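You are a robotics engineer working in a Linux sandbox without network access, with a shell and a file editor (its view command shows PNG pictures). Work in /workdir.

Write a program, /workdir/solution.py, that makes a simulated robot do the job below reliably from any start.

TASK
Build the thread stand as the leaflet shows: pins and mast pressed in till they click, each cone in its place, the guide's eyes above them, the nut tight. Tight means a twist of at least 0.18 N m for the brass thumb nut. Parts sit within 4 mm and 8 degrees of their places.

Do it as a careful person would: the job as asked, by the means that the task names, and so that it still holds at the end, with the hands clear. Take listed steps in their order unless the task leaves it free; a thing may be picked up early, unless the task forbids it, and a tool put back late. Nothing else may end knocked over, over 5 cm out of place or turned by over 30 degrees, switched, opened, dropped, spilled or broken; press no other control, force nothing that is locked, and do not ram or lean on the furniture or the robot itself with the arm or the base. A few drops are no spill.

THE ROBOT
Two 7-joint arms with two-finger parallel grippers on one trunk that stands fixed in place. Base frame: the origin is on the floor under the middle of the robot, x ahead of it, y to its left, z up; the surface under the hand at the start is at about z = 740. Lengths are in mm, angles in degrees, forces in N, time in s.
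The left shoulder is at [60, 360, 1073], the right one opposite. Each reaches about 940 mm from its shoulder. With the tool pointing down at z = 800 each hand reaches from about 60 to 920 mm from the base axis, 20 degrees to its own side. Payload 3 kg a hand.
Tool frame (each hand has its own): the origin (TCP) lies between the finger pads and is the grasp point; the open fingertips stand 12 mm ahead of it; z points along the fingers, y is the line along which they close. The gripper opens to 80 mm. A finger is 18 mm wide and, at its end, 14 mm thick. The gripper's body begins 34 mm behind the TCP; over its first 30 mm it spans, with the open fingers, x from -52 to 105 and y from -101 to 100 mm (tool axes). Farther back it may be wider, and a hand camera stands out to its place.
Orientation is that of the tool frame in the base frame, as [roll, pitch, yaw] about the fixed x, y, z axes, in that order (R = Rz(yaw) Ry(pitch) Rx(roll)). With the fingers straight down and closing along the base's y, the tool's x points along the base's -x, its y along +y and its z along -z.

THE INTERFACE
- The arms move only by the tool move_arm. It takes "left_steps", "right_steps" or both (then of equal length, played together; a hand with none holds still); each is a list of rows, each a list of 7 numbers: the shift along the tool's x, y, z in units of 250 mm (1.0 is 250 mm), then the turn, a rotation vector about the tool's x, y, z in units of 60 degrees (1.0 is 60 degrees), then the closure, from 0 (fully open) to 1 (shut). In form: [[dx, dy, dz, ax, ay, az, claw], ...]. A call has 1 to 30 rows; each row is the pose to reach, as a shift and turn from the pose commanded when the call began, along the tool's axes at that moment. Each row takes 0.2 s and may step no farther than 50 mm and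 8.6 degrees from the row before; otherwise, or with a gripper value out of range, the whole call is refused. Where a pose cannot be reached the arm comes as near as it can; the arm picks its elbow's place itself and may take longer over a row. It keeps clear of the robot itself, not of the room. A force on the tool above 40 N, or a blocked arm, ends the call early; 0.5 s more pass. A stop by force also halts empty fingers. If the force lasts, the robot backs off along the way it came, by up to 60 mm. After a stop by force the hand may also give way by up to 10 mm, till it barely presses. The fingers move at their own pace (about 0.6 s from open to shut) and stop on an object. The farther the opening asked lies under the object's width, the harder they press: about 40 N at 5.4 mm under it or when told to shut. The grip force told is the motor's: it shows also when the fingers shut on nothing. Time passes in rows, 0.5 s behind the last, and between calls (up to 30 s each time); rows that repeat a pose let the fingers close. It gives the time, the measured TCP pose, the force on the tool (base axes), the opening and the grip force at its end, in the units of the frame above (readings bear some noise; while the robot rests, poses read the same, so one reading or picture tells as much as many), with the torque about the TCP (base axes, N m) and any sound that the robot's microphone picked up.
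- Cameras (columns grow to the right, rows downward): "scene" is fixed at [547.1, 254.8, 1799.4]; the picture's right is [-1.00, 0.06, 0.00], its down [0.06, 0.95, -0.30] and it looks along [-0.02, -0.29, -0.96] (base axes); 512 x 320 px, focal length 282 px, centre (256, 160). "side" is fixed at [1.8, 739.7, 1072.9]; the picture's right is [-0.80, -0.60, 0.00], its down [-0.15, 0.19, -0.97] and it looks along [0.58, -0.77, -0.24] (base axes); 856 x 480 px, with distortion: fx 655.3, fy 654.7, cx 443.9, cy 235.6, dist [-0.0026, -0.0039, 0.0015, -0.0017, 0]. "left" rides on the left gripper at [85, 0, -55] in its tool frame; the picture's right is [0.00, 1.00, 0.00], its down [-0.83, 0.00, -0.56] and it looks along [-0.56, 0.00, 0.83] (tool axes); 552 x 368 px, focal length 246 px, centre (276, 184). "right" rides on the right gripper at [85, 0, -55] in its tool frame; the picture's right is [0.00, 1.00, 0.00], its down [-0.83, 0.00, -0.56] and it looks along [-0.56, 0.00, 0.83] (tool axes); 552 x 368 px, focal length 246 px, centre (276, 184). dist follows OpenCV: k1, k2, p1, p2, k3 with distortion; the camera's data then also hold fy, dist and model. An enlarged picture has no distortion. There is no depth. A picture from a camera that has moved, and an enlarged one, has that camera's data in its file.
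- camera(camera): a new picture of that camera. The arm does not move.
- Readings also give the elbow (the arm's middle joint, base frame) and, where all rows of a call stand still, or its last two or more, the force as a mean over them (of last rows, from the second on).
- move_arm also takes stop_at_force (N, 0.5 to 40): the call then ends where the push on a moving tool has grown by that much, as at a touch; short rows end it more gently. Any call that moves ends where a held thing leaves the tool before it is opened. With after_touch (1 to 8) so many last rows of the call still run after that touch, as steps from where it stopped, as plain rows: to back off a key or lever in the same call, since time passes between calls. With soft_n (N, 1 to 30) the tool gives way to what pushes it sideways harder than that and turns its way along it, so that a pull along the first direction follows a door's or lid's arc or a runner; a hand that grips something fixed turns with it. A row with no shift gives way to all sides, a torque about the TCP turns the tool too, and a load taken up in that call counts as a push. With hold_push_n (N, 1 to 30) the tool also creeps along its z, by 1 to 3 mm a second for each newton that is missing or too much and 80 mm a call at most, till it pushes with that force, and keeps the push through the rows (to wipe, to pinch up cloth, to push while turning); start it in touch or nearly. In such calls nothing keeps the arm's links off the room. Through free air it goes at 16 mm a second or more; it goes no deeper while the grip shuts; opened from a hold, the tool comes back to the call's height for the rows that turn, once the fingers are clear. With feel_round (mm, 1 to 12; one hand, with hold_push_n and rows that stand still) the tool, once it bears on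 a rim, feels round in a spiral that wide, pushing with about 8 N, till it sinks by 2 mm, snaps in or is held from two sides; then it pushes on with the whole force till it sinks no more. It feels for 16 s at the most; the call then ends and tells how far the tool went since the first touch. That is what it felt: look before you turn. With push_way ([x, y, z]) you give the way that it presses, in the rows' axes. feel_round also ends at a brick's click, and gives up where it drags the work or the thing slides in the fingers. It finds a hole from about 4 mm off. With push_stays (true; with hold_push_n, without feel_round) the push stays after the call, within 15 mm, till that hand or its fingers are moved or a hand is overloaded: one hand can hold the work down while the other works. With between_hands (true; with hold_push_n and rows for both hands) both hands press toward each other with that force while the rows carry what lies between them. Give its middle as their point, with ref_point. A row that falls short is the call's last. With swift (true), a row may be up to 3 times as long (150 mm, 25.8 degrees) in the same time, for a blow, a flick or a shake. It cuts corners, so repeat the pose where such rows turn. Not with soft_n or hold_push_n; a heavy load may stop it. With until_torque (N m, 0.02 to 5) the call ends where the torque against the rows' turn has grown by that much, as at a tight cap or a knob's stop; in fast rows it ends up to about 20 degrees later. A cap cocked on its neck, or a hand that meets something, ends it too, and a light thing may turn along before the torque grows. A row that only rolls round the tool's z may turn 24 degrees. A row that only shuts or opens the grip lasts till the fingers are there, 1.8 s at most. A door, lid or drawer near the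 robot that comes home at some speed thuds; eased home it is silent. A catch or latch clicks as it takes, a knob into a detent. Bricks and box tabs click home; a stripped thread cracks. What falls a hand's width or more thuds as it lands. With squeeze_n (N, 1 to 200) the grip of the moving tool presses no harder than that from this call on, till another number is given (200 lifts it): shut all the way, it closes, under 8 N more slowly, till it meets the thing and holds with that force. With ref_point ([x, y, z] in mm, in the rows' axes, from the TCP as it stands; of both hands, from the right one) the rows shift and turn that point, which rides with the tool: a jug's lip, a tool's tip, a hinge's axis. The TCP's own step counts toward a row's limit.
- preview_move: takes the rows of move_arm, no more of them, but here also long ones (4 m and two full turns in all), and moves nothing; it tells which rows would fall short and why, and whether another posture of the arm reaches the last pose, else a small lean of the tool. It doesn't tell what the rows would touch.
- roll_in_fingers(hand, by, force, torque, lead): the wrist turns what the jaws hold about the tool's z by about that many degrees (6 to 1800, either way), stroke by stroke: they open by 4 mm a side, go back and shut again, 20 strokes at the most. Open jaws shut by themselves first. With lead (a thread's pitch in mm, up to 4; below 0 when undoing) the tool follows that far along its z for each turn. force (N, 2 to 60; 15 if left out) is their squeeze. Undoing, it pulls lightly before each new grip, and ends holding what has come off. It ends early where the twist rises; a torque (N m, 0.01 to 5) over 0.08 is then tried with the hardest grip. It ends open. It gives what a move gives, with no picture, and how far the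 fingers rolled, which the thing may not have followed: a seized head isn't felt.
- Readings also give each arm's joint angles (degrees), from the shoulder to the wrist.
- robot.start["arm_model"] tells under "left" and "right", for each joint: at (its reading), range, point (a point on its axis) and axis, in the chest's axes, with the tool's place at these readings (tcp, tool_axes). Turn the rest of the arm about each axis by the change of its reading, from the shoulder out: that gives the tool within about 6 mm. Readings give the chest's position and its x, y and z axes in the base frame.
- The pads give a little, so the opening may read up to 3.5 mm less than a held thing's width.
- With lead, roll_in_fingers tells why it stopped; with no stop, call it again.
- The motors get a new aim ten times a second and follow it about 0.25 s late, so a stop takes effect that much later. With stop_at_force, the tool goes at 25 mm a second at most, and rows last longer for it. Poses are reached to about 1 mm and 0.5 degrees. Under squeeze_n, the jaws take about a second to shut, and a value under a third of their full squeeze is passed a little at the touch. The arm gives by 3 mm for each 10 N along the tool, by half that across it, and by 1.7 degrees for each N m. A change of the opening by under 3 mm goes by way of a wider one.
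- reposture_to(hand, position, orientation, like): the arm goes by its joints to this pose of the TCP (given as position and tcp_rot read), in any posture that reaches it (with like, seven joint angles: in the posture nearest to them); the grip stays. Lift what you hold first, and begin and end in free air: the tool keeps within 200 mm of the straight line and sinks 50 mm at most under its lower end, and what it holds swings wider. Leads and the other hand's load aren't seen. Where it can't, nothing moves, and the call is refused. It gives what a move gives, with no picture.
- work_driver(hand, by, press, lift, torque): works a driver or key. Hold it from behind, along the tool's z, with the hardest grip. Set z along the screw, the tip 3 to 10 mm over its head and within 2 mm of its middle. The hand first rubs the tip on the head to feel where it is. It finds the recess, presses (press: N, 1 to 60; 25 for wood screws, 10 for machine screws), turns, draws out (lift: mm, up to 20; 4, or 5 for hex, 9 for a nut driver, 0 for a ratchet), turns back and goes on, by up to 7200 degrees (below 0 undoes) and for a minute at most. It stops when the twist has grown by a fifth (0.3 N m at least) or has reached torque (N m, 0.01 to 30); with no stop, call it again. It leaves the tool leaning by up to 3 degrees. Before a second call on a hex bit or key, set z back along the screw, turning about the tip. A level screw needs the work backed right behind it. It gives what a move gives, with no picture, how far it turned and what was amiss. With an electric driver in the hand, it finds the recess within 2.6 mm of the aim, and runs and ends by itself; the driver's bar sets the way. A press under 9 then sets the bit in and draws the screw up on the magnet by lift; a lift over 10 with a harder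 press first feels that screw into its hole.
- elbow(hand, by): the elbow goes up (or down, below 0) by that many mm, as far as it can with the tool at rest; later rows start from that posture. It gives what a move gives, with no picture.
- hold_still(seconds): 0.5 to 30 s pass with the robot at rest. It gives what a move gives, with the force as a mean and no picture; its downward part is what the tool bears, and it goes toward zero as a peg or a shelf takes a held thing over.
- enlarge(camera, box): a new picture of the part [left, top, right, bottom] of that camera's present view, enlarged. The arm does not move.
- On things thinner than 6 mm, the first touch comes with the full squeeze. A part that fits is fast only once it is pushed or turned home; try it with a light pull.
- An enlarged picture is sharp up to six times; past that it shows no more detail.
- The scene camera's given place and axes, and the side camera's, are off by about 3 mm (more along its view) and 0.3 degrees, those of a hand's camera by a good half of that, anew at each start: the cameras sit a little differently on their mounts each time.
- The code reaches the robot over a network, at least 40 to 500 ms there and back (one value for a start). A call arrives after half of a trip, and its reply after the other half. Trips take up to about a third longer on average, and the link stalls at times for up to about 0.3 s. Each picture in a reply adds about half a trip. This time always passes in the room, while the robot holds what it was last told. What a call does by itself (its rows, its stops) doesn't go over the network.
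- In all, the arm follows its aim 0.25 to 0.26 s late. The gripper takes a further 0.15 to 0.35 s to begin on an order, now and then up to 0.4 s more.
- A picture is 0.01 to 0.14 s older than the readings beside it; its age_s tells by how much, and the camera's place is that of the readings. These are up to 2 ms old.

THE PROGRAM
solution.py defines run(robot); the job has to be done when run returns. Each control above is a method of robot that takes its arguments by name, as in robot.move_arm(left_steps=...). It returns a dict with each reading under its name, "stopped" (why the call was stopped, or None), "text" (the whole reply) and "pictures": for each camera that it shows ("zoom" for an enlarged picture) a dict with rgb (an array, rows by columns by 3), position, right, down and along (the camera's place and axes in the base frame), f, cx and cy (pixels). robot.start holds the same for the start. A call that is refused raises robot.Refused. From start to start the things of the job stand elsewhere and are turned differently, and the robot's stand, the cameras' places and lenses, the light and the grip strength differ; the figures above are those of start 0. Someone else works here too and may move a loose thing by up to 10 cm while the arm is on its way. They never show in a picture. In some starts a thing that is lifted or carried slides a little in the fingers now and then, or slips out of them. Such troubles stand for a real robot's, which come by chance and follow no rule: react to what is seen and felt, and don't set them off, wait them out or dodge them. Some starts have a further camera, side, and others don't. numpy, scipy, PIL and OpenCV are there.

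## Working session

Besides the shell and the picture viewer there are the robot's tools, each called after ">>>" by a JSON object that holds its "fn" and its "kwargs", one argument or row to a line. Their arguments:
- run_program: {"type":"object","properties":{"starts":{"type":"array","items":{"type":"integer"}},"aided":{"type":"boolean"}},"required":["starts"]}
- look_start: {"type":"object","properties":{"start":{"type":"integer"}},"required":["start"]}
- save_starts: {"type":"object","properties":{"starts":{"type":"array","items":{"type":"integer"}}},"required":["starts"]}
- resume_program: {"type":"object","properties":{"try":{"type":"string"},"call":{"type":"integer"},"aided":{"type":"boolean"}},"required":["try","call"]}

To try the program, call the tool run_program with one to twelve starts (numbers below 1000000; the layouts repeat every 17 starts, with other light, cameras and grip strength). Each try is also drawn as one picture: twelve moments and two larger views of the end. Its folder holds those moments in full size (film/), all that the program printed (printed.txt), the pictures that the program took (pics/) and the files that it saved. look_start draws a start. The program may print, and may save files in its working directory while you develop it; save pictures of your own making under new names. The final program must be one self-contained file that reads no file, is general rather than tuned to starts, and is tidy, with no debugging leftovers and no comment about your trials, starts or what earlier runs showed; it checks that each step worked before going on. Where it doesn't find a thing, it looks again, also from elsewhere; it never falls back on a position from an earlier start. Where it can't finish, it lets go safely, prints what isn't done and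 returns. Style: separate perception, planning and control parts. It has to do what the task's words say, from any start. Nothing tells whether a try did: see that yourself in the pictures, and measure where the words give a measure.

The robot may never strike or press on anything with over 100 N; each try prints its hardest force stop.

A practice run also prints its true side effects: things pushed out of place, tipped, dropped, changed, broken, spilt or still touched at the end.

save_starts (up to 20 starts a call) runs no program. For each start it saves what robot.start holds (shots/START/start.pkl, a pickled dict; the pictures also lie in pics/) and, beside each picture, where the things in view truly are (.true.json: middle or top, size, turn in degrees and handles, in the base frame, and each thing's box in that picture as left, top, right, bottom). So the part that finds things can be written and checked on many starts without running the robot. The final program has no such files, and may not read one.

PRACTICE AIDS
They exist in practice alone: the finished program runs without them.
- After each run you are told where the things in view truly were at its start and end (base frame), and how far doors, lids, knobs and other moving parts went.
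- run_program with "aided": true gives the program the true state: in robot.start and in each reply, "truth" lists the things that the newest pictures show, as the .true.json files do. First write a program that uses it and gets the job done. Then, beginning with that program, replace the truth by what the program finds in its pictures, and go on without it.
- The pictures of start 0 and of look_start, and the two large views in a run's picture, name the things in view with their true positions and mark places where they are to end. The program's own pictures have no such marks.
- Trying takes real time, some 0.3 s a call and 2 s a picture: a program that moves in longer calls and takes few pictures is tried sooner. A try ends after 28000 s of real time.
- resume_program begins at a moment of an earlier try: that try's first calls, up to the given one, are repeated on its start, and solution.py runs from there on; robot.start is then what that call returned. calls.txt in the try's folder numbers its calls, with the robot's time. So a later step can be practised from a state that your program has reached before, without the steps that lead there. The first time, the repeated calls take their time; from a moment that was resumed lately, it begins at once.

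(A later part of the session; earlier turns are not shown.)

```bash
cd /workdir; cat src/35_search.py src/40_scene.py
```

```text
# ======================================================================================
# Perception: the search for a part anywhere on the table
# ======================================================================================

SURE, LIKELY = 0.45, 0.3        # ratings of a fit


class Floor:
    """The table's top, with the mat and the base's plate on it: layers with a pose, half sizes, a corner radius and a top."""

    def __init__(self, mat):
        self.mat = mat
        self.layers = [(inverse(mat), MAT_SIZE / 2, 3.0, mat[2, 3])]

    def set_plate(self, base):
        self.layers[1:] = [(inverse(base), np.array([125, 62.5]), 14.0, base[2, 3] + PLATE_TOP)]

    def height(self, points, margin=0.0):
        height = np.full(np.shape(points)[:-1], TABLE_HEIGHT)
        for back, half, corner, top in self.layers:
            x, y = (np.maximum(np.abs(points @ back[k, :3] + back[k, 3]) - half[k] - margin + corner, 0) for k in (0, 1))
            height[x * x + y * y < corner ** 2] = top
        return height

    def depth(self, shape, T):
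        """How deep the shape lies in the floor; below 0 if it hangs over it."""
        points = apply(T, shape.points)
        return (self.height(points, -2.5) - points[:, 2]).max()

    def resting(self, shape, T):
        return raised(T, self.depth(shape, T))

    def places(self, step, near=None, radius=0.0):
        """Points all over the floor, or round a place."""
        grid = apply(self.mat, np.stack(np.meshgrid(np.arange(-240, 400, step), np.arange(-620, 620, step), 0), -1).reshape(-1, 3))
        if near is not None:
            grid = grid[np.linalg.norm(grid[:, :2] - near[:2], axis=1) < radius]
        grid[:, 2] = self.height(grid)
        return grid


def attitudes(kind, tilt):
    """The ways in which a part may lie at that tilt, as poses with its lowest point at 0 and its core above the origin."""
    period = 360 if tilt % 180 else kind.symmetry
    lever = kind.shape.radius * (1 if kind.symmetry else np.sin(np.radians(tilt)))
    count = max(1, int(period * max(lever, 15) / (400 * kind.grain)))
    rolls = range(0, 360, 45) if tilt and kind.symmetry == 360 else [0]
    poses = [turn(Z, yaw) @ turn(Y, tilt) @ turn(Z, roll) for yaw in np.arange(count) * period / count for roll in rolls]
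    return [shift(*-apply(T, kind.shape.core[0])[:2], -apply(T, kind.shape.points)[:, 2].min()) @ T for T in poses]


def is_upright_pin(kind, T):
    """An upright pin mirrors the floor, so that its matt tip shows best."""
    return kind.shape is PIN and T[2, 2] > 0.9


def tinted_points(kind, T):
    """Points of the part that show its colour."""
    return apply(T, PIN_TIP if is_upright_pin(kind, T) else kind.shape.core)


def tint_share(kind, T, places, views):
    """For the part at T shifted to each place, the share of it that has its colour in the pictures."""
    hits, counts = np.zeros((2, len(places)))
    for view in views:
        rows, columns, inside = view.pixels(places, tinted_points(kind, T))
        hits += (view.tints[kind.tint][rows, columns] & inside).sum(1)
        counts += inside.sum(1)
    return hits / (counts + 3)


def edge_share(shape, grain, T, places, views):
    """For the shape at T shifted to each of these close places, the share of its edges that lie near edges of the pictures."""
    middle, shares = places.mean(0), [np.zeros(len(places))] * 2
    for view in views:
        if not view.frames(middle + apply(T, shape.core), -50).any():
            continue
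        points, ways = shape.edges(apply(inverse(T), view.eye - middle))
        every = max(1, len(points) // 60)
        points, ways = apply(T, points[::every]), ways[::every] @ T[:3, :3].T
        along = view.project(middle + points + 0.1 * ways) - view.project(middle + points)
        layers = np.round(np.arctan2(along[:, 1], along[:, 0]) * 8 / np.pi).astype(int) % 8
        rows, columns, inside = view.pixels(places, points)
        shares.append((view.nearness(grain)[rows, columns, layers] * inside).sum(1) / np.maximum(inside.sum(1), 0.7 * len(points) + 1))
    return np.sort(shares, 0)[-2:].T @ [0.35, 0.65]


def guesses(kind, tilt, places, views, count):
    """The poses, far enough apart, at which the part at that tilt fits the pictures best."""
    poses, found = attitudes(kind, tilt), []
    places = places[_promising(kind, tinted_points(kind, poses[0])[:1], places, views)]
    for T in poses:
        tinted = places[tint_share(kind, T, places, views) > 0.5]
        tiles = np.floor(tinted[:, :2] / (100 * kind.grain)) @ [1, 1000]
        for tile in np.unique(tiles):
            some = tinted[tiles == tile]
            shares = edge_share(kind.shape, kind.grain, T, some, views)
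            if kind.shape is PIN:
                shares -= np.max([edge_share(past, kind.grain, T, some, views) for past in PAST_PIN[tilt == 0:]], 0)
            found += [(shares[i], shift(*some[i]) @ T) for i in np.argsort(-shares)[:12]]
    chosen = []
    for _, T in sorted(found, key=lambda f: -f[0])[:1500]:
        if len(chosen) < count and not any(alike(kind, T, other) for other in chosen):
            chosen.append(T)
    return chosen


def _promising(kind, core, places, views):
    """Whether the part's colour, and edges close by, show at each place in most pictures."""
    votes = np.zeros(len(places))
    for view in views:
        rows, columns, inside = view.pixels(places, core)
        size = int(2 * min(kind.shape.radius, 60)) | 1
        busy = cv2.blur(view.nearness(1).max(-1), (size, size)) > 25
        tinted = cv2.dilate(view.tints[kind.tint].astype(np.uint8), np.ones((11, 11))) > 0
        votes += (inside * np.where((busy & tinted)[rows, columns], 1.0, -0.9))[:, 0]
    return votes > 0


def alike(kind, A, B):
    axis = 0 if kind.symmetry == 360 else 2
    return (norm(apply(A, kind.shape.middle) - apply(B, kind.shape.middle)) < 10 * kind.grain
            and angle_between(A[:3, axis], B[:3, axis]) < 1500 * kind.grain / (kind.shape.radius + 25))


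def rating(kind, fit, views):
    """How sure it is that the pictures show the part at the fit's pose, from 0 to 1."""
    core = apply(fit.T, kind.shape.core)
    tints = np.concatenate([v.has(kind.tint, core)[v.shows(core)] for v in views])
    tinted = kind.shiny or min(1.0, tints.sum() / (0.7 * len(tints) + 1))
    score = fit.score
    if is_upright_pin(kind, fit.T):
        score = max(score, (score + edge_score(PIN_HEAD, fit.T, views)[0]) / 2)
    return score * tinted * min(1.0, 0.6 + 0.3 * fit.seen * len(views))


def best_fit(kind, poses, views, reach, belief):
    """The best of the fits that begin at these poses."""
    fits = [fit_edges(kind.shape, T, views, reach, belief) for T in poses]
    for fit in fits:
        fit.rating = rating(kind, fit, views)
    return max(fits, key=lambda fit: fit.rating)


def end_for_end(shape, T):
    return T @ shift(0, 0, 2 * shape.middle[2]) @ turn(Y, 180)


def pin_ends(T, views):
    """A lying pin's pose, slid and turned end for end as its ends show, and how plainly they do, from 0 to 1.

    Along its axis the look changes at the foot, where the matt tip begins, and at the tip.
    """
    zs, changes, counts = np.arange(-30, 131), np.zeros(155), np.zeros(155)
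    for view in views:
        strip = apply(T, zs[:, None] * Z)[:, None] + np.linspace(-3, 3, 7)[:, None] * unit(np.cross(T[:3, 2], T[:3, 3] - view.eye))
        tones, shown = ndimage.uniform_filter1d(sample(view.tone, view.project(strip)), 3, axis=0), view.shows(strip).all(1)
        changes += (shown[6:] & shown[:-6]) * np.linalg.norm(tones[6:] - tones[:-6], axis=(1, 2))
        counts += shown[6:] & shown[:-6]
    options = []
    for A, way in ((T, 1), (end_for_end(PIN, T), -1)):
        steps = (changes / np.maximum(counts, 1))[::way]
        for slide in range(-15, 16):
            foot, neck, tip = steps[27 + slide + np.array([0, 92, 100])]
            shaft = np.median(steps[37 + slide:110 + slide])
            options.append((foot + neck + tip, A @ shift(0, 0, slide), min(foot, max(neck, tip)) / (shaft + 0.5)))
    _, T, plainness = max(options, key=lambda option: option[0])
    return T, float(np.clip((plainness - 1) / 1.5, 0, 1))


def with_ends(kind, fit, views):
    """The fit, with the ends of a lying pin or mast in their places; they count little among its edges."""
    lying = fit.T[2, 2] < 0.9
    if lying and kind.shape is PIN:
        fit.T, plainness = pin_ends(fit.T, views)
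        fit.rating = (fit.rating + 0.1) * (0.45 + 0.55 * plainness)
    elif lying and kind.shape is MAST and fit.rating > LIKELY:
        fits = [best_fit(kind, [T @ shift(0, 0, along) for along in range(-32, 33, 8)], views, 5, prior([5, 5, 0.5], [0.3, 0.3, 2]))
                for T in (fit.T, end_for_end(MAST, fit.T))]
        return max(fits, key=lambda fit: fit.rating + edge_score(MAST_HEAD, fit.T, views)[0])
    return fit


def refined(kind, T, floor, views, level, reach):
    """The fit that begins at T, of a part that is level or of one that may lean in any way."""
    if level:
        return with_ends(kind, best_fit(kind, [T], views, reach, prior([reach, reach, 0.3], [0.2, 0.2, 8])), views)
    fit = best_fit(kind, [T], views, reach, prior(reach, 10))
    if floor.depth(kind.shape, fit.T) > -5:
        fit = best_fit(kind, [floor.resting(kind.shape, fit.T)], views, 3, prior([5, 5, 1], 8))
    fit = with_ends(kind, fit, views)
    fit.rating -= 0.03
    return fit


def search(kind, tilt, floor, places, views, count):
    """Fits of the part, at about that tilt, to the places that look most like it."""
    fits = []
    for T in guesses(kind, tilt, places, views, count):
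        showing = [v for v in views if v.shows(apply(T, kind.shape.core), -10).any()]
        if showing:
            fits.append(refined(kind, T, floor, showing, kind.is_level(T), 5 * kind.grain))
            fits[-1].rating -= 0.05 * (tilt in kind.falls)
    return fits


def find_leaflet(floor, views):
    """The pose behind the mat at which the leaflet's print suits the pictures best, or None."""
    places = floor.places(5.0)
    places = places[places[:, 0] > floor.mat[0, 3] + MAT_SIZE[0] / 2 + 5]
    views = [v for v in views if v.shows(places).any()]
    inks = [1 - np.clip(grey / np.percentile(grey, 85), 0, 1) for grey in (cv2.GaussianBlur(v.rgb.mean(-1), (0, 0), 2.5) for v in views)]

    def darkness(points):
        shown = [v.pixels(places, points) for v in views]
        counts = sum(inside for _, _, inside in shown)
        means = sum(ink[rows, columns] * inside for ink, (rows, columns, inside) in zip(inks, shown)) / np.maximum(counts, 1)
        return means.sum(1) / np.maximum((counts > 0).sum(1), 0.8 * len(points))

    turns = [turn(Z, yaw - 90) for yaw in range(-30, 31, 2)]
    contrasts = np.array([darkness(apply(T, LEAFLET_INK)) - darkness(apply(T, LEAFLET_PAPER)) for T in turns])
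    yaw, place = np.unravel_index(contrasts.argmax(), contrasts.shape)
    if contrasts.max() < 0.4:
        return None
    return fit_edges(LEAFLET, shift(*places[place]) @ turns[yaw], views, 4, prior([4, 4, 0.2], [0.1, 0.1, 1])).T


# ======================================================================================
# Perception: what is known of the table
# ======================================================================================


@dataclass(eq=False)
class Thing:
    kind: Kind
    T: np.ndarray
    rating: float = 1.0
    built_in: bool = False
    in_doubt: bool = False
    detours: int = 0            # how often it has been set down elsewhere
    reviews: int = 0            # how often it has been missed and then found where it was

    @property
    def shape(self):
        return self.kind.shape

    @property
    def middle(self):
        return apply(self.T, self.shape.middle)


class Scene:
    def __init__(self, mat):
        self.floor = Floor(mat)
        self.things = []
        self.phantoms = []      # things that were looked for in vain where they seemed to be
        self.clutter = np.zeros((0, 3))

    @property
    def base(self):
        return self.all("base")[0]

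    def loose(self, name):
        return [thing for thing in self.all(name) if not thing.built_in]

    def all(self, name):
        return [thing for thing in self.things if thing.kind.name == name]

    def blockers(self, but=()):
        return [(thing.T, thing.shape) for thing in self.things if thing not in but]

    def taken(self, points, depth=0.0):
        """Whether the points lie inside a known thing."""
        inside = np.zeros(len(points), bool)
        for thing in self.things:
            close = np.linalg.norm(points - thing.middle, axis=1) < thing.shape.radius - min(depth, 0)
            inside[close] |= thing.shape.distance(apply(inverse(thing.T), points[close])) < -depth
        return inside

    def can_hold(self, kind, T):
        """Whether a part could be there: not in the floor or in a known thing, and not in the air."""
        depth = self.floor.depth(kind.shape, T)
        borne = depth > -5 or self.without(self.all("leaflet")).taken(apply(T, kind.shape.points), -5).any()
        return (borne and depth < 5 or kind.symmetry) and self.taken(apply(T, kind.shape.core), -1).mean() < 0.2

    def without(self, things):
        scene = copy.copy(self)
        scene.things = [thing for thing in self.things if thing not in things]
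        return scene

    def move_base(self, T):
        """Sets the base's pose, and with it that of all that is built in."""
        change = T @ inverse(self.base.T)
        for thing in self.things:
            if thing.built_in:
                thing.T = change @ thing.T
        self.floor.set_plate(T)

    def confirms(self, thing, views, proof=None):
        """Whether the views bear the thing's pose out, with the rating asked as proof; with none asked, also if they can't tell."""
        views = [view.behind(self.blockers(but=[thing])) for view in views]
        views = [view for view in views if view.shows(apply(thing.T, thing.shape.core)).mean() > (0.5 if proof else 0.9)]
        if not views:
            return not proof
        fit = best_fit(thing.kind, [thing.T], views, 3, resting_estimate(thing, 2.0).belief)
        if fit.rating > SURE and not thing.built_in:
            thing.T, thing.rating = fit.T, fit.rating
        return fit.rating > (proof or 0.8 * LIKELY)

    def candidates(self, kind, views, places, count, fallen):
        """Things of that kind that the views seem to show at these places and that are not known, the likelier first.

        After a fall a thing may lean in more ways, and lie on others.
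        """
        views = [view.behind(self.blockers()) for view in views]
        places = places[np.any([view.shows(places + 25 * Z, -30) for view in views], 0)] if views else places[:0]
        lifts = [CRADLE_HEIGHT, 0] if kind.shape is MAST else [0, CRADLE_HEIGHT, 2 * CRADLE_HEIGHT] if fallen and kind.falls else [0]
        trust = lambda fit: fit.rating - 0.2 * sum(other.kind is kind and alike(kind, fit.T, other.T) for other in self.phantoms)
        for lift in lifts:
            free = places[~self.taken(places + (5 + lift) * Z)] + lift * Z
            if lift and kind.shape is not MAST:
                free = free[self.without(self.all("leaflet")).taken(free, -min(kind.shape.radius, 40))]
            fits = [fit for tilt in kind.tilts + kind.falls * fallen for fit in search(kind, tilt, self.floor, free, views, 5 + count)]
            for fit in sorted(fits, key=trust, reverse=True):
                if trust(fit) > LIKELY and self.can_hold(kind, fit.T):
                    yield Thing(kind, fit.T, trust(fit))

    def add(self, thing):
        self.things.append(thing)
        if thing.shape is BASE:
            thing.built_in = True
            self.move_base(thing.T)

    def find_in_block(self, views):
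        """Adds the pins that stand in the block's holes."""
        for block, hole in itertools.product(self.all("block"), BLOCK_HOLES):
            pin = Thing(KINDS["pin"], block.T @ shift(*hole))
            if not self.taken(pin.middle[None], -2).any() and self.confirms(pin, views, 0.8 * LIKELY):
                self.add(pin)

    def find_base(self, views):
        """Looks for the base, with what is built in, round its last place."""
        floor = Floor(self.floor.mat)
        fits = search(KINDS["base"], 0, floor, floor.places(12.0, self.base.middle, 140), views, 8)
        fit = max(fits, key=lambda fit: fit.rating, default=None)
        if fit and fit.rating > LIKELY:
            self.move_base(fit.T)

    def find_clutter(self, views):
        """Fills, as heaps, the room above the table that shows bright colours in every view and is no known thing."""
        places = self.floor.places(8.0)
        points = np.vstack([places + height * Z for height in np.arange(4, 110, 8)])
        votes = np.zeros((2, len(points)))
        for view in views:
            index = np.flatnonzero(view.shows(points))
            bright = cv2.morphologyEx(view.tints["bright"].astype(np.uint8), cv2.MORPH_CLOSE, np.ones((21, 21))) > 0
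            known = np.zeros(bright.shape, np.uint8)
            for thing in self.things:
                if thing.kind.name != "leaflet":
                    cv2.fillConvexPoly(known, cv2.convexHull(view.project(apply(thing.T, thing.shape.points)).clip(-2000, 2000).astype(np.int32)), 1)
            unknown = cv2.morphologyEx((bright & (cv2.dilate(known, np.ones((9, 9))) == 0)).astype(np.uint8), cv2.MORPH_OPEN, np.ones((25, 25)))
            votes[0, index] += view.read(unknown, points[index])
            votes[1, index] += ~view.read(bright | (known > 0), points[index])
        full = (votes[0] > 0) & (votes[1] == 0) & ~self.taken(points, -8)
        bare = ~full.reshape(-1, len(places))[:3].any(0)
        from_rim = cKDTree(places[bare, :2]).query(points[:, :2])[0]
        self.clutter = points[full & (from_rim > 1) & (points[:, 2] < TABLE_HEIGHT + 35 + 1.5 * from_rim)]
```

```bash
cd /workdir; cat src/45_closeups.py src/50_arm.py src/55_room.py
```

```text
# ======================================================================================
# Perception: close looks at things whose place is nearly known
# ======================================================================================


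@dataclass
class Estimate:
    thing: Thing
    T: np.ndarray
    belief: np.ndarray      # information matrix of a shift and a turn about the shape's middle
    others: tuple = ()      # further poses that it may have
    rating: float = 0.0     # of the view that bears it out best
    seen: float = 0.0


def loosened(belief, shift_sigma, turn_sigma=0.05):
    return np.linalg.inv(np.linalg.inv(belief) + np.linalg.inv(prior(shift_sigma, turn_sigma)))


def resting_estimate(thing, reach=5.0):
    flat = thing.kind.is_level(thing.T)
    return Estimate(thing, thing.T, prior([reach, reach, 0.6 if flat else 1], [0.3, 0.3, reach / 2] if flat else 3))


def post_estimate(thing):
    """A pin or the mast stands in its hole, where it may lean a little."""
    lean = np.degrees(2.5 / (2 * thing.shape.middle[2]))
    upright = aligned(thing.T, Z)
    others = [upright] + [upright @ turn(apply(turn(Z, angle), X), 1.3 * lean) for angle in range(0, 360, 60)]
    return Estimate(thing, thing.T, prior(0.9, [lean, lean, 1], lever=thing.T[:3, 3] - thing.middle), others)


def held_estimate(load, tool):
    """A part in the fingers may have slid along them or turned between them.

    Pictures tell less about a shiny part, so each measure of it starts afresh from how it was taken.
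    """
    thing = load.thing
    swings, wobble = np.degrees([-7, 0, 7] / np.float64(max(thing.shape.radius, 20))), min(1.5, 90 / thing.shape.radius)
    others = [tool @ shift(x, 0, z) @ turn(Y, a) @ load.held for x in (-8, 0, 8) for z in (-8, 0, 8) for a in swings]
    T = tool @ (load.taken if thing.kind.shiny else load.held)
    return Estimate(thing, T, prior([4, 0.5, 4], [wobble, 5, wobble], tool, tool[:3, 3] - apply(T, thing.shape.middle)), others)


def seated_estimate(thing, depth):
    """A part that was let go may have been caught above its seat."""
    return Estimate(thing, thing.T, prior([2, 2, 3], 3), [raised(thing.T, height) for height in np.arange(6, depth + 6, 6)])


def possible_fits(estimate, view):
    """Fits to one view: from the estimate's pose, and unless that one is good, from its other poses."""
    kind, belief = estimate.thing.kind, loosened(estimate.belief, view.doubt)
    fits = [best_fit(kind, [estimate.T], [view], 4, belief)]
    if fits[0].seen > 0.05 and fits[0].score < 0.62:
        fits += [best_fit(kind, [T], [view], 4 if len(estimate.others) > 7 else 2, belief) for T in estimate.others]
    return fits


def conflict(estimate, fits, views):
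    """How badly the fits agree with the estimate and with each other, as a sum of squares."""
    terms = [(loosened(0.3 * fit.firmness + 1e-4 * estimate.belief, view.doubt), difference(fit.T, estimate.T, estimate.thing.shape))
             for fit, view in zip(fits, views)]
    mean = np.linalg.solve(estimate.belief + sum(H for H, _ in terms), sum(H @ d for H, d in terms))
    return mean @ estimate.belief @ mean + sum((d - mean) @ H @ (d - mean) for H, d in terms)


def fit_views(estimate, views):
    """One fit for each view: together they suit the pictures best, with the least conflict."""
    choices = itertools.product(*(possible_fits(estimate, view) for view in views))
    return max(choices, key=lambda fits: sum(fit.rating for fit in fits) - 0.01 * min(conflict(estimate, fits, views), 15))


def measure(estimates, views, scene):
    """The estimates, improved by the views.

    Each view may be shifted as a whole, as far as it is in doubt, so that it counts mainly for
    how the things lie to each other.
    """
    fits = [fit_views(e, [view.behind(scene.blockers(but=[e.thing])) for view in views]) for e in estimates]
    first, size = 6 * len(estimates), 6 * len(estimates) + 3 * len(views)
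    known = np.diag(np.r_[np.zeros(first), np.repeat([view.doubt ** -2 for view in views], 3)])
    terms = []
    for i, estimate in enumerate(estimates):
        known[6 * i:6 * i + 6, 6 * i:6 * i + 6] = estimate.belief
        for k, fit in enumerate(fits[i]):
            A = np.eye(6, size, 6 * i) + np.vstack([np.eye(3, size, first + 3 * k), np.zeros((3, size))])
            terms.append((A, 0.3 * fit.firmness * np.clip(5 * fit.rating - 0.8, 0, 1), difference(fit.T, estimate.T, estimate.thing.shape)))
    weights = np.ones(len(terms))
    for _ in range(4):
        spread = np.linalg.inv(known + sum(w * A.T @ H @ A for w, (A, H, _) in zip(weights, terms)))
        steps = spread @ sum(w * A.T @ H @ d for w, (A, H, d) in zip(weights, terms))
        weights = [1 / (1 + (d - A @ steps) @ H @ (d - A @ steps) / 20) for A, H, d in terms]
    return [Estimate(e.thing, nudged(e.T, steps[i:i + 6], apply(e.T, e.thing.shape.middle)), loosened(np.linalg.inv(spread[i:i + 6, i:i + 6]), 0.4),
                     rating=max(fit.rating for fit in own), seen=max(fit.seen for fit in own))
            for i, e, own in zip(range(0, first, 6), estimates, fits)]


# ======================================================================================
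# Planning: what the arms reach
# ======================================================================================

FULL_OPENING = 80.0
DOWN = np.diag([-1.0, 1.0, -1.0, 1.0])      # fingers down, camera toward the robot


class Arm:
    """The joints of one arm. All methods work on many postures at once."""

    def __init__(self, model, chest):
        self.rest = np.array(model["at"], float)
        self.low, self.high = np.array(model["range"], float).T
        self.points = apply(chest, model["point"])
        self.axes = unit(model["axis"]) @ chest[:3, :3].T
        self.tool = chest @ pose(np.array(model["tool_axes"]).T, model["tcp"])
        self.roll_sign = float(np.sign(self.axes[6] @ self.tool[:3, 2]))
        self.forearm_sign = float(np.sign(self.axes[4] @ (self.points[3] - self.points[5])))
        self.inward_sign = -float(np.sign(self.axes[5, 1] * self.points[0, 1]))
        self.elbow_limit = -np.inf      # the least y that the elbow should have
        self.skews = [np.cross(np.eye(3), axis) for axis in self.axes]

    def forward(self, q):
        """Tool poses, joint axes and joint places."""
        R, t = np.tile(np.eye(3), (len(q), 1, 1)), np.zeros((len(q), 3))
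        axes, points = [], []
        for axis, point, K, angle in zip(self.axes, self.points, self.skews, np.radians(q - self.rest).T):
            axes.append(R @ axis)
            points.append(R @ point + t)
            R = R @ (np.eye(3) + np.sin(angle)[:, None, None] * K + (1 - np.cos(angle))[:, None, None] * (K @ K))
            t = points[-1] - R @ point
        T = np.tile(np.eye(4), (len(q), 1, 1))
        T[:, :3, :3], T[:, :3, 3] = R, t
        return T @ self.tool, np.stack(axes, 1), np.stack(points, 1)

    @staticmethod
    def _jacobian(T, axes, points):
        return np.concatenate([np.cross(axes, T[:, None, :3, 3] - points) / 300, axes], 2).transpose(0, 2, 1)

    def _wish(self, q, axes, points):
        """A change of the joints toward the rest, off their limits, and of the elbow away from the wall."""
        crowding = np.maximum(self.low + 25 - q, 0) - np.maximum(q - self.high + 25, 0)
        inward = np.cross(axes, points[:, 3:4] - points)[..., 1] * (np.arange(7) < 3)
        too_far = np.maximum(self.elbow_limit - points[:, 3, 1:2], 0)
        return np.radians(0.25 * crowding + (self.rest - q) * [0.03, 0.03, 0.1, 0, 0.03, 0, 0]) + inward * too_far / 250 ** 2

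    def approach(self, q, goals, rounds, steered=True):
        """Postures nearer to the goals. Unsteered, the joints turn as little as they can, as the robot's do."""
        for _ in range(rounds):
            T, axes, points = self.forward(q)
            J, wish = self._jacobian(T, axes, points), steered * self._wish(q, axes, points)[..., None]
            miss = np.c_[(goals - T)[:, :3, 3] / 300, np.cross(T[:, :3, :3], goals[:, :3, :3], axis=1).sum(2) / 2]
            gain = np.linalg.solve(J @ J.transpose(0, 2, 1) + 1e-3 * np.eye(6), miss[..., None] - J @ wish)
            step = np.degrees(wish + J.transpose(0, 2, 1) @ gain)[..., 0]
            q = np.clip(q + step / np.maximum(np.abs(step).max(1, keepdims=True) / 25, 1), self.low, self.high)
        return q

    def solve(self, goals):
        """The postures that are reached by moving from the rest to the goals, and the strain of each."""
        goals = np.asarray(goals)
        lean, roll = lean_and_roll(self.tool, goals)
        both = np.concatenate([goals, goals])
        lean, roll = np.vstack([lean, lean]), np.r_[roll, roll - 360 * np.where(roll > 0, 1, -1)]
        q = np.tile(self.rest, (len(both), 1))
        for share in np.linspace(0.1, 1, 10):
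            q = self.approach(q, part_way(self.tool, both, lean, roll, share), 2)
        q = self.approach(q, both, 6)
        strain = self.strain(q, both).reshape(2, -1)
        best, index = strain.argmin(0), np.arange(len(goals))
        return q.reshape(2, -1, 7)[best, index], strain[best, index]

    def follow(self, posture, poses, steered=True):
        """The postures on the way from this one through the poses."""
        postures = [posture[None]]
        for T in poses:
            postures.append(self.approach(postures[-1], T[None], 3, steered))
        return np.vstack(postures[1:])

    def strain(self, q, goals):
        """0 for an easy posture, 1 at the verge of what is sensible, more beyond."""
        T, axes, points = self.forward(q)
        off = np.linalg.norm((T - goals)[:, :3, 3], axis=1) + 100 * np.abs((T - goals)[:, :3, :3]).max((1, 2))
        margin = np.minimum(q - self.low, self.high - q).min(1)
        agility = np.linalg.svd(self._jacobian(T, axes, points), compute_uv=False)[:, -1]
        return np.max([0 * off, (35 - margin) / 27, (0.35 - agility) / 0.2, np.where(off > 6, 2 + off / 100, 0)], 0)

    def elbows(self, q):
        return self.forward(q)[2][:, 3]

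    def balls(self, q):
        """Middles and radii of balls that cover the wrist, the forearm, which bulges to its inner side, and the elbow."""
        _, axes, points = self.forward(q)
        back, aside, radii = np.array([(0, 0, 68), (0, 72, 64), (70, 76, 56), (140, 52, 60), (210, 12, 66), (285, 0, 68)], float).T
        forearm = points[:, 5:6] + self.forearm_sign * back[:, None] * axes[:, 4:5] + self.inward_sign * aside[:, None] * axes[:, 5:6]
        elbow = points[:, 3:4] + np.array([[-52], [52]]) * axes[:, 3:4]
        return np.concatenate([forearm, elbow], 1), np.r_[radii, 68, 68]


def lean_and_roll(start, goals):
    """For each goal, the turn (base axes) that brings the tool's z there, and the roll round it that is left."""
    axis = np.cross(start[:3, 2], goals[:, :3, 2])
    lean = unit(axis) * np.degrees(np.arctan2(np.linalg.norm(axis, axis=1), goals[:, :3, 2] @ start[:3, 2]))[:, None]
    x = Rotation.from_rotvec(lean, degrees=True).apply(start[:3, 0])
    return lean, np.degrees(np.arctan2(-(x * goals[:, :3, 1]).sum(1), (x * goals[:, :3, 0]).sum(1)))


def part_way(start, goals, lean, roll, share):
    """The poses that share of the way from start to the goals, leaning and rolling as given."""
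    share = np.reshape(share, (-1, 1))
    leaned = Rotation.from_rotvec(lean * share, degrees=True).as_matrix()
    rolled = Rotation.from_rotvec(roll[:, None] * share * Z, degrees=True).as_matrix()
    T = np.tile(np.eye(4), (len(leaned), 1, 1))
    T[:, :3, :3] = leaned @ start[:3, :3] @ rolled
    T[:, :3, 3] = start[:3, 3] + share * (goals[:, :3, 3] - start[:3, 3])
    return T


def line(start, goal, pace, roll_near=0.0):
    """Poses on the straight way to the goal, at most pace mm and 7.5 degrees apart.

    The tool rolls that way round which comes nearest to roll_near.
    """
    lean, roll = lean_and_roll(start, goal[None])
    roll = roll_near + wrap(roll - roll_near)
    count = int(np.ceil(max(norm((goal - start)[:3, 3]) / pace, (norm(lean) + abs(roll[0])) / 7.5, 1)))
    return list(part_way(start, goal[None], lean, roll, np.arange(1, count + 1) / count))


# ======================================================================================
# Planning: keeping clear of things
# ======================================================================================

FAR = 40.0                      # clearances are not told apart beyond this
ZONE = np.array([560.0, 630.0])     # how far behind and beside the mat's middle the room is free


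class Room:
    """What a hand has to keep clear of: points of things, the floor and the walls."""

    def __init__(self, floor, clouds):
        self.floor = floor
        self.points = np.vstack([np.full((1, 3), 1e5), *clouds]).astype(np.float32)
        self.tree, self.squares = cKDTree(self.points), (self.points ** 2).sum(1)

    @classmethod
    def of(cls, scene, but=(), more=()):
        clouds = [apply(thing.T, thing.shape.points) for thing in scene.things if thing not in but]
        return cls(scene.floor, [scene.clutter, *clouds, *more])

    def to_things(self, shape, poses):
        """The least distance from the shape to any thing, for each pose."""
        low, high = shape.points.min(0) - FAR, shape.points.max(0) + FAR
        distances = np.full(len(poses), FAR)
        for i, T in enumerate(poses):
            middle = apply(T, shape.middle).astype(np.float32)
            near = self.points[self.squares - self.points @ (2 * middle) < (shape.radius + FAR) ** 2 - middle @ middle]
            near = (near - T[:3, 3]) @ T[:3, :3]
            x, y, z = ((near > low) & (near < high)).T
            near = near[x & y & z]
            if len(near):
                distances[i] = min(shape.distance(near).min(), FAR)
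        return distances

    def to_floor(self, shape, poses):
        """The least height of the shape above the floor, or its distance to a wall, for each pose."""
        poses = np.asarray(poses)
        points = shape.corners @ poses[:, :3, :3].transpose(0, 2, 1) + poses[:, None, :3, 3]
        return np.minimum(points[..., 2] - self.floor.height(points, 2.0), self._to_walls(points)).min(1)

    def _to_walls(self, points):
        x, y, _ = np.moveaxis(points - self.floor.mat[:3, 3], -1, 0)
        return np.minimum(ZONE[0] - x, ZONE[1] + y)

    def to_links(self, arm, postures):
        """The least distance from the forearm to any thing, for each posture."""
        middles, radii = arm.balls(postures)
        return (self.tree.query(middles, distance_upper_bound=150)[0] - radii).min(1)

    def to_arm(self, arm, postures):
        """The least distance from the forearm to any thing, the table or a wall, for each posture."""
        middles, radii = arm.balls(postures)
        bounds = np.minimum(self._to_walls(middles) + 10, middles[..., 2] - TABLE_HEIGHT) - radii
        return np.minimum(self.to_links(arm, postures), bounds.min(1))

    def to_hand(self, poses, opening):
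        return np.minimum(self.to_things(PALM, poses) - 2, self.to_things(fingers(round(opening)), poses))

    def to_all(self, arm, posture, T):
        """The least distance of the open hand and its forearm to anything."""
        return min(self.to_hand([T], FULL_OPENING)[0], self.to_floor(PALM, [T])[0], self.to_floor(fingers(FULL_OPENING), [T])[0],
                   self.to_arm(arm, posture[None])[0] + 10)


def arm_cloud(arm, posture, tool, opening):
    """Points on a hand and its forearm."""
    middles, radii = arm.balls(posture[None])
    ball = unit(Box((-1, 1), (-1, 1), (-1, 1)).surface(0.35))
    return np.vstack([apply(tool, PALM.points), apply(tool, fingers(round(opening)).points), *(m + r * ball for m, r in zip(middles[0], radii))])


def parking(side, floor):
    """Where the hand of that side (1 is left) waits, out of the other's way."""
    return shift(380, max(side * 540, floor.mat[1, 3] - ZONE[1] + 130), 1120) @ DOWN


@dataclass
class Load:
    thing: Thing
    held: np.ndarray        # its pose in the tool frame
    width: float

    def __post_init__(self):
        self.taken = self.held


@dataclass
class Route:
    clearance: float = -np.inf      # the least on the way; less is entered for awkward postures
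    poses: list = ()
    postures: np.ndarray = None


def route(arm, posture, start, goal, room, opening, load=None, margin=22.0, lowest=880.0):
    """A route up from the start, across at the lowest free height, and down to the goal; with the margin if any has that."""
    (final,), (least_strain,) = arm.solve([goal])

    def clearances(poses):
        shapes = [(PALM, poses), (fingers(round(opening)), poses)] + ([(load.thing.shape, [T @ load.held for T in poses])] if load else [])
        return np.min([np.minimum(room.to_things(*s), room.to_floor(*s)) for s in shapes], 0)

    def crossings(a, b, first):
        """Poses from a to b, with rough postures where the arm is not just to follow them."""
        straight = line(a, b, 45, arm.roll_sign * (final[6] - posture[6]))
        yield straight, None
        last = arm.approach(final[None], b[None], 8)[0]
        steps = np.linspace(first, last, 2 + max(len(straight), int(np.abs(last - first).max() / 7.5)))[1:]
        by_joints = [*arm.forward(steps[:-1])[0], b]
        yield [pose(T[:3, :3], p) for T, p in zip(by_joints, np.linspace(a[:3, 3], b[:3, 3], len(steps) + 1)[1:])], steps
        yield by_joints, steps
        for x in (-110, -10):
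            bow = np.sin(np.linspace(0, np.pi, len(straight) + 1)[1:]) * (room.floor.mat[0, 3] + x - (a[0, 3] + b[0, 3]) / 2)
            yield [shift(offset) @ T for offset, T in zip(bow, straight)], None

    def ease(poses, postures):
        """What is left of the margin for the arm's links and joints."""
        strains = arm.strain(postures, np.array(poses))
        if strains.max() >= 2 or np.abs(np.diff(postures, axis=0)).max() > 40:
            return -np.inf
        return min(room.to_arm(arm, postures).min() + 10, margin - 20 * (strains.max() - 1.3),
                   margin - 40 * (strains[-1] - max(least_strain + 0.1, 0.95)), margin + 3 - np.abs(postures[-1] - final).max() / 15)

    allowed = np.minimum(clearances([start, goal]) - 3, margin)
    best = Route()
    for height in np.arange(max(min(start[2, 3], goal[2, 3]), lowest), 1290, 35):
        a, b = (at_height(T, max(height, T[2, 3])) for T in (start, goal))
        up, down = line(start, a, 40), line(b, goal, 40)
        shortfall = min((clearances(up) - allowed[0]).min(), (clearances(down) - allowed[1]).min(), 0)
        rising = arm.follow(posture, up)
        for across, rough in crossings(a, b, rising[-1]):
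            clearance = min(clearances(across).min(), margin + shortfall)
            if clearance > best.clearance + 0.5:
                crossing = arm.follow(rising[-1], across) if rough is None else arm.approach(rough, np.array(across), 5)
                poses, postures = up + across + down, np.vstack([rising, crossing, arm.follow(crossing[-1], down)])
                new = [True] + [sum(gap(A, B)) > 0.01 for A, B in zip(poses, poses[1:])]
                found = Route(min(clearance, ease(poses, postures)), list(itertools.compress(poses, new)), postures[new])
                best = max(best, found, key=lambda route: route.clearance)
            if best.clearance > margin - 1:
                return best
    return best


def looking_at(target, azimuth, slant, distance, off_axis=0.0):
    """The tool pose whose camera sees the target along that azimuth and slant from the vertical.

    The target shows by off_axis from the picture's middle toward the fingers.
    """
    T = turn(Z, azimuth) @ DOWN @ turn(Y, 34.2 - slant + off_axis)
    way = apply(turn(Z, azimuth), [np.sin(np.radians(slant)), 0, -np.cos(np.radians(slant))])
    T[:3, 3] = target - distance * way - T[:3, :3] @ CAMERA[:3, 3]
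    return T


def station(arm, room, target, azimuth, slant, distance):
    """A free pose within reach from which the camera looks at the target about that way, or None."""
    changes = sorted(((more, turned, share) for more in (0, 7, 14, 21, -10) for turned in (0, 20, -20, 40, -40) for share in (1, 0.88, 1.15)),
                     key=lambda c: abs(c[0]) + abs(c[1]) / 2 + 70 * abs(c[2] - 1))
    poses = [looking_at(target, azimuth + turned, slant + more, distance * share) for more, turned, share in changes]
    postures, strains = arm.solve(poses)
    return next((T for T, posture, strain in zip(poses, postures, strains) if strain < 0.9 and room.to_all(arm, posture, T) > 25), None)


def in_picture(tool, point):
    """Whether the hand camera's picture shows the point, well inside and off the fingers' sides."""
    x, y, depth = apply(inverse(tool @ CAMERA), point)
    return abs(x) < (0.7 if y < 0.1 * depth else 0.25) * depth and -0.65 * depth < y < 0.5 * depth


def sight(eye, target, subjects, blockers, reach=30.0):
    """The least share, over the subjects, of their edges round the target that can be seen from the eye."""
    shares = []
    for thing in subjects:
        points = apply(thing.T, thing.shape.edges(apply(inverse(thing.T), eye))[0])
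        distances = np.linalg.norm(points - target, axis=1)
        points = points[distances < distances.min(initial=1e3) + reach]
        others = [b for b in blockers if b[1] is not thing.shape or b[0] is not thing.T]
        shares.append(unhidden(points, eye, others).sum() / (len(points) + 1))
    return 0.7 * min(shares) + 0.3 * np.mean(shares)


def viewpoints(arm, now, target, subjects, blockers, room, eyes, slants=(50, 65, 80)):
    """Tool poses from which a free hand sees the subjects at the target, the best first.

    It is better to look from another side than the eyes that have looked already.
    """
    poses = [now] + [looking_at(target, azimuth, slant, distance, 18 if slant > 40 else 5)
                     for azimuth in range(0, 360, 20) for slant in slants for distance in (300, 390, 480)]
    postures, strains = arm.solve(poses)
    rated = []
    for T, posture, strain in zip(poses, postures, strains):
        eye = (T @ CAMERA)[:3, 3]
        if strain > 0.9 or not in_picture(T, target) or norm(eye - target) > 500:
            continue
        clear = room.to_all(arm, posture, T)
        if clear > 25:
            apart = min([np.sin(np.radians(angle_between(eye - target, other - target))) for other in eyes], default=1)
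            effort = 0.3 * strain + (FAR - clear) / 100 + norm(eye - target) / 1500 + (0.12 + gap(T, now)[0] / 4000) * (T is not now)
            rated.append((effort - 1.5 * sight(eye, target, subjects, blockers) - 0.9 * apart, T))
    return [T for _, T in sorted(rated, key=lambda r: r[0])]
```

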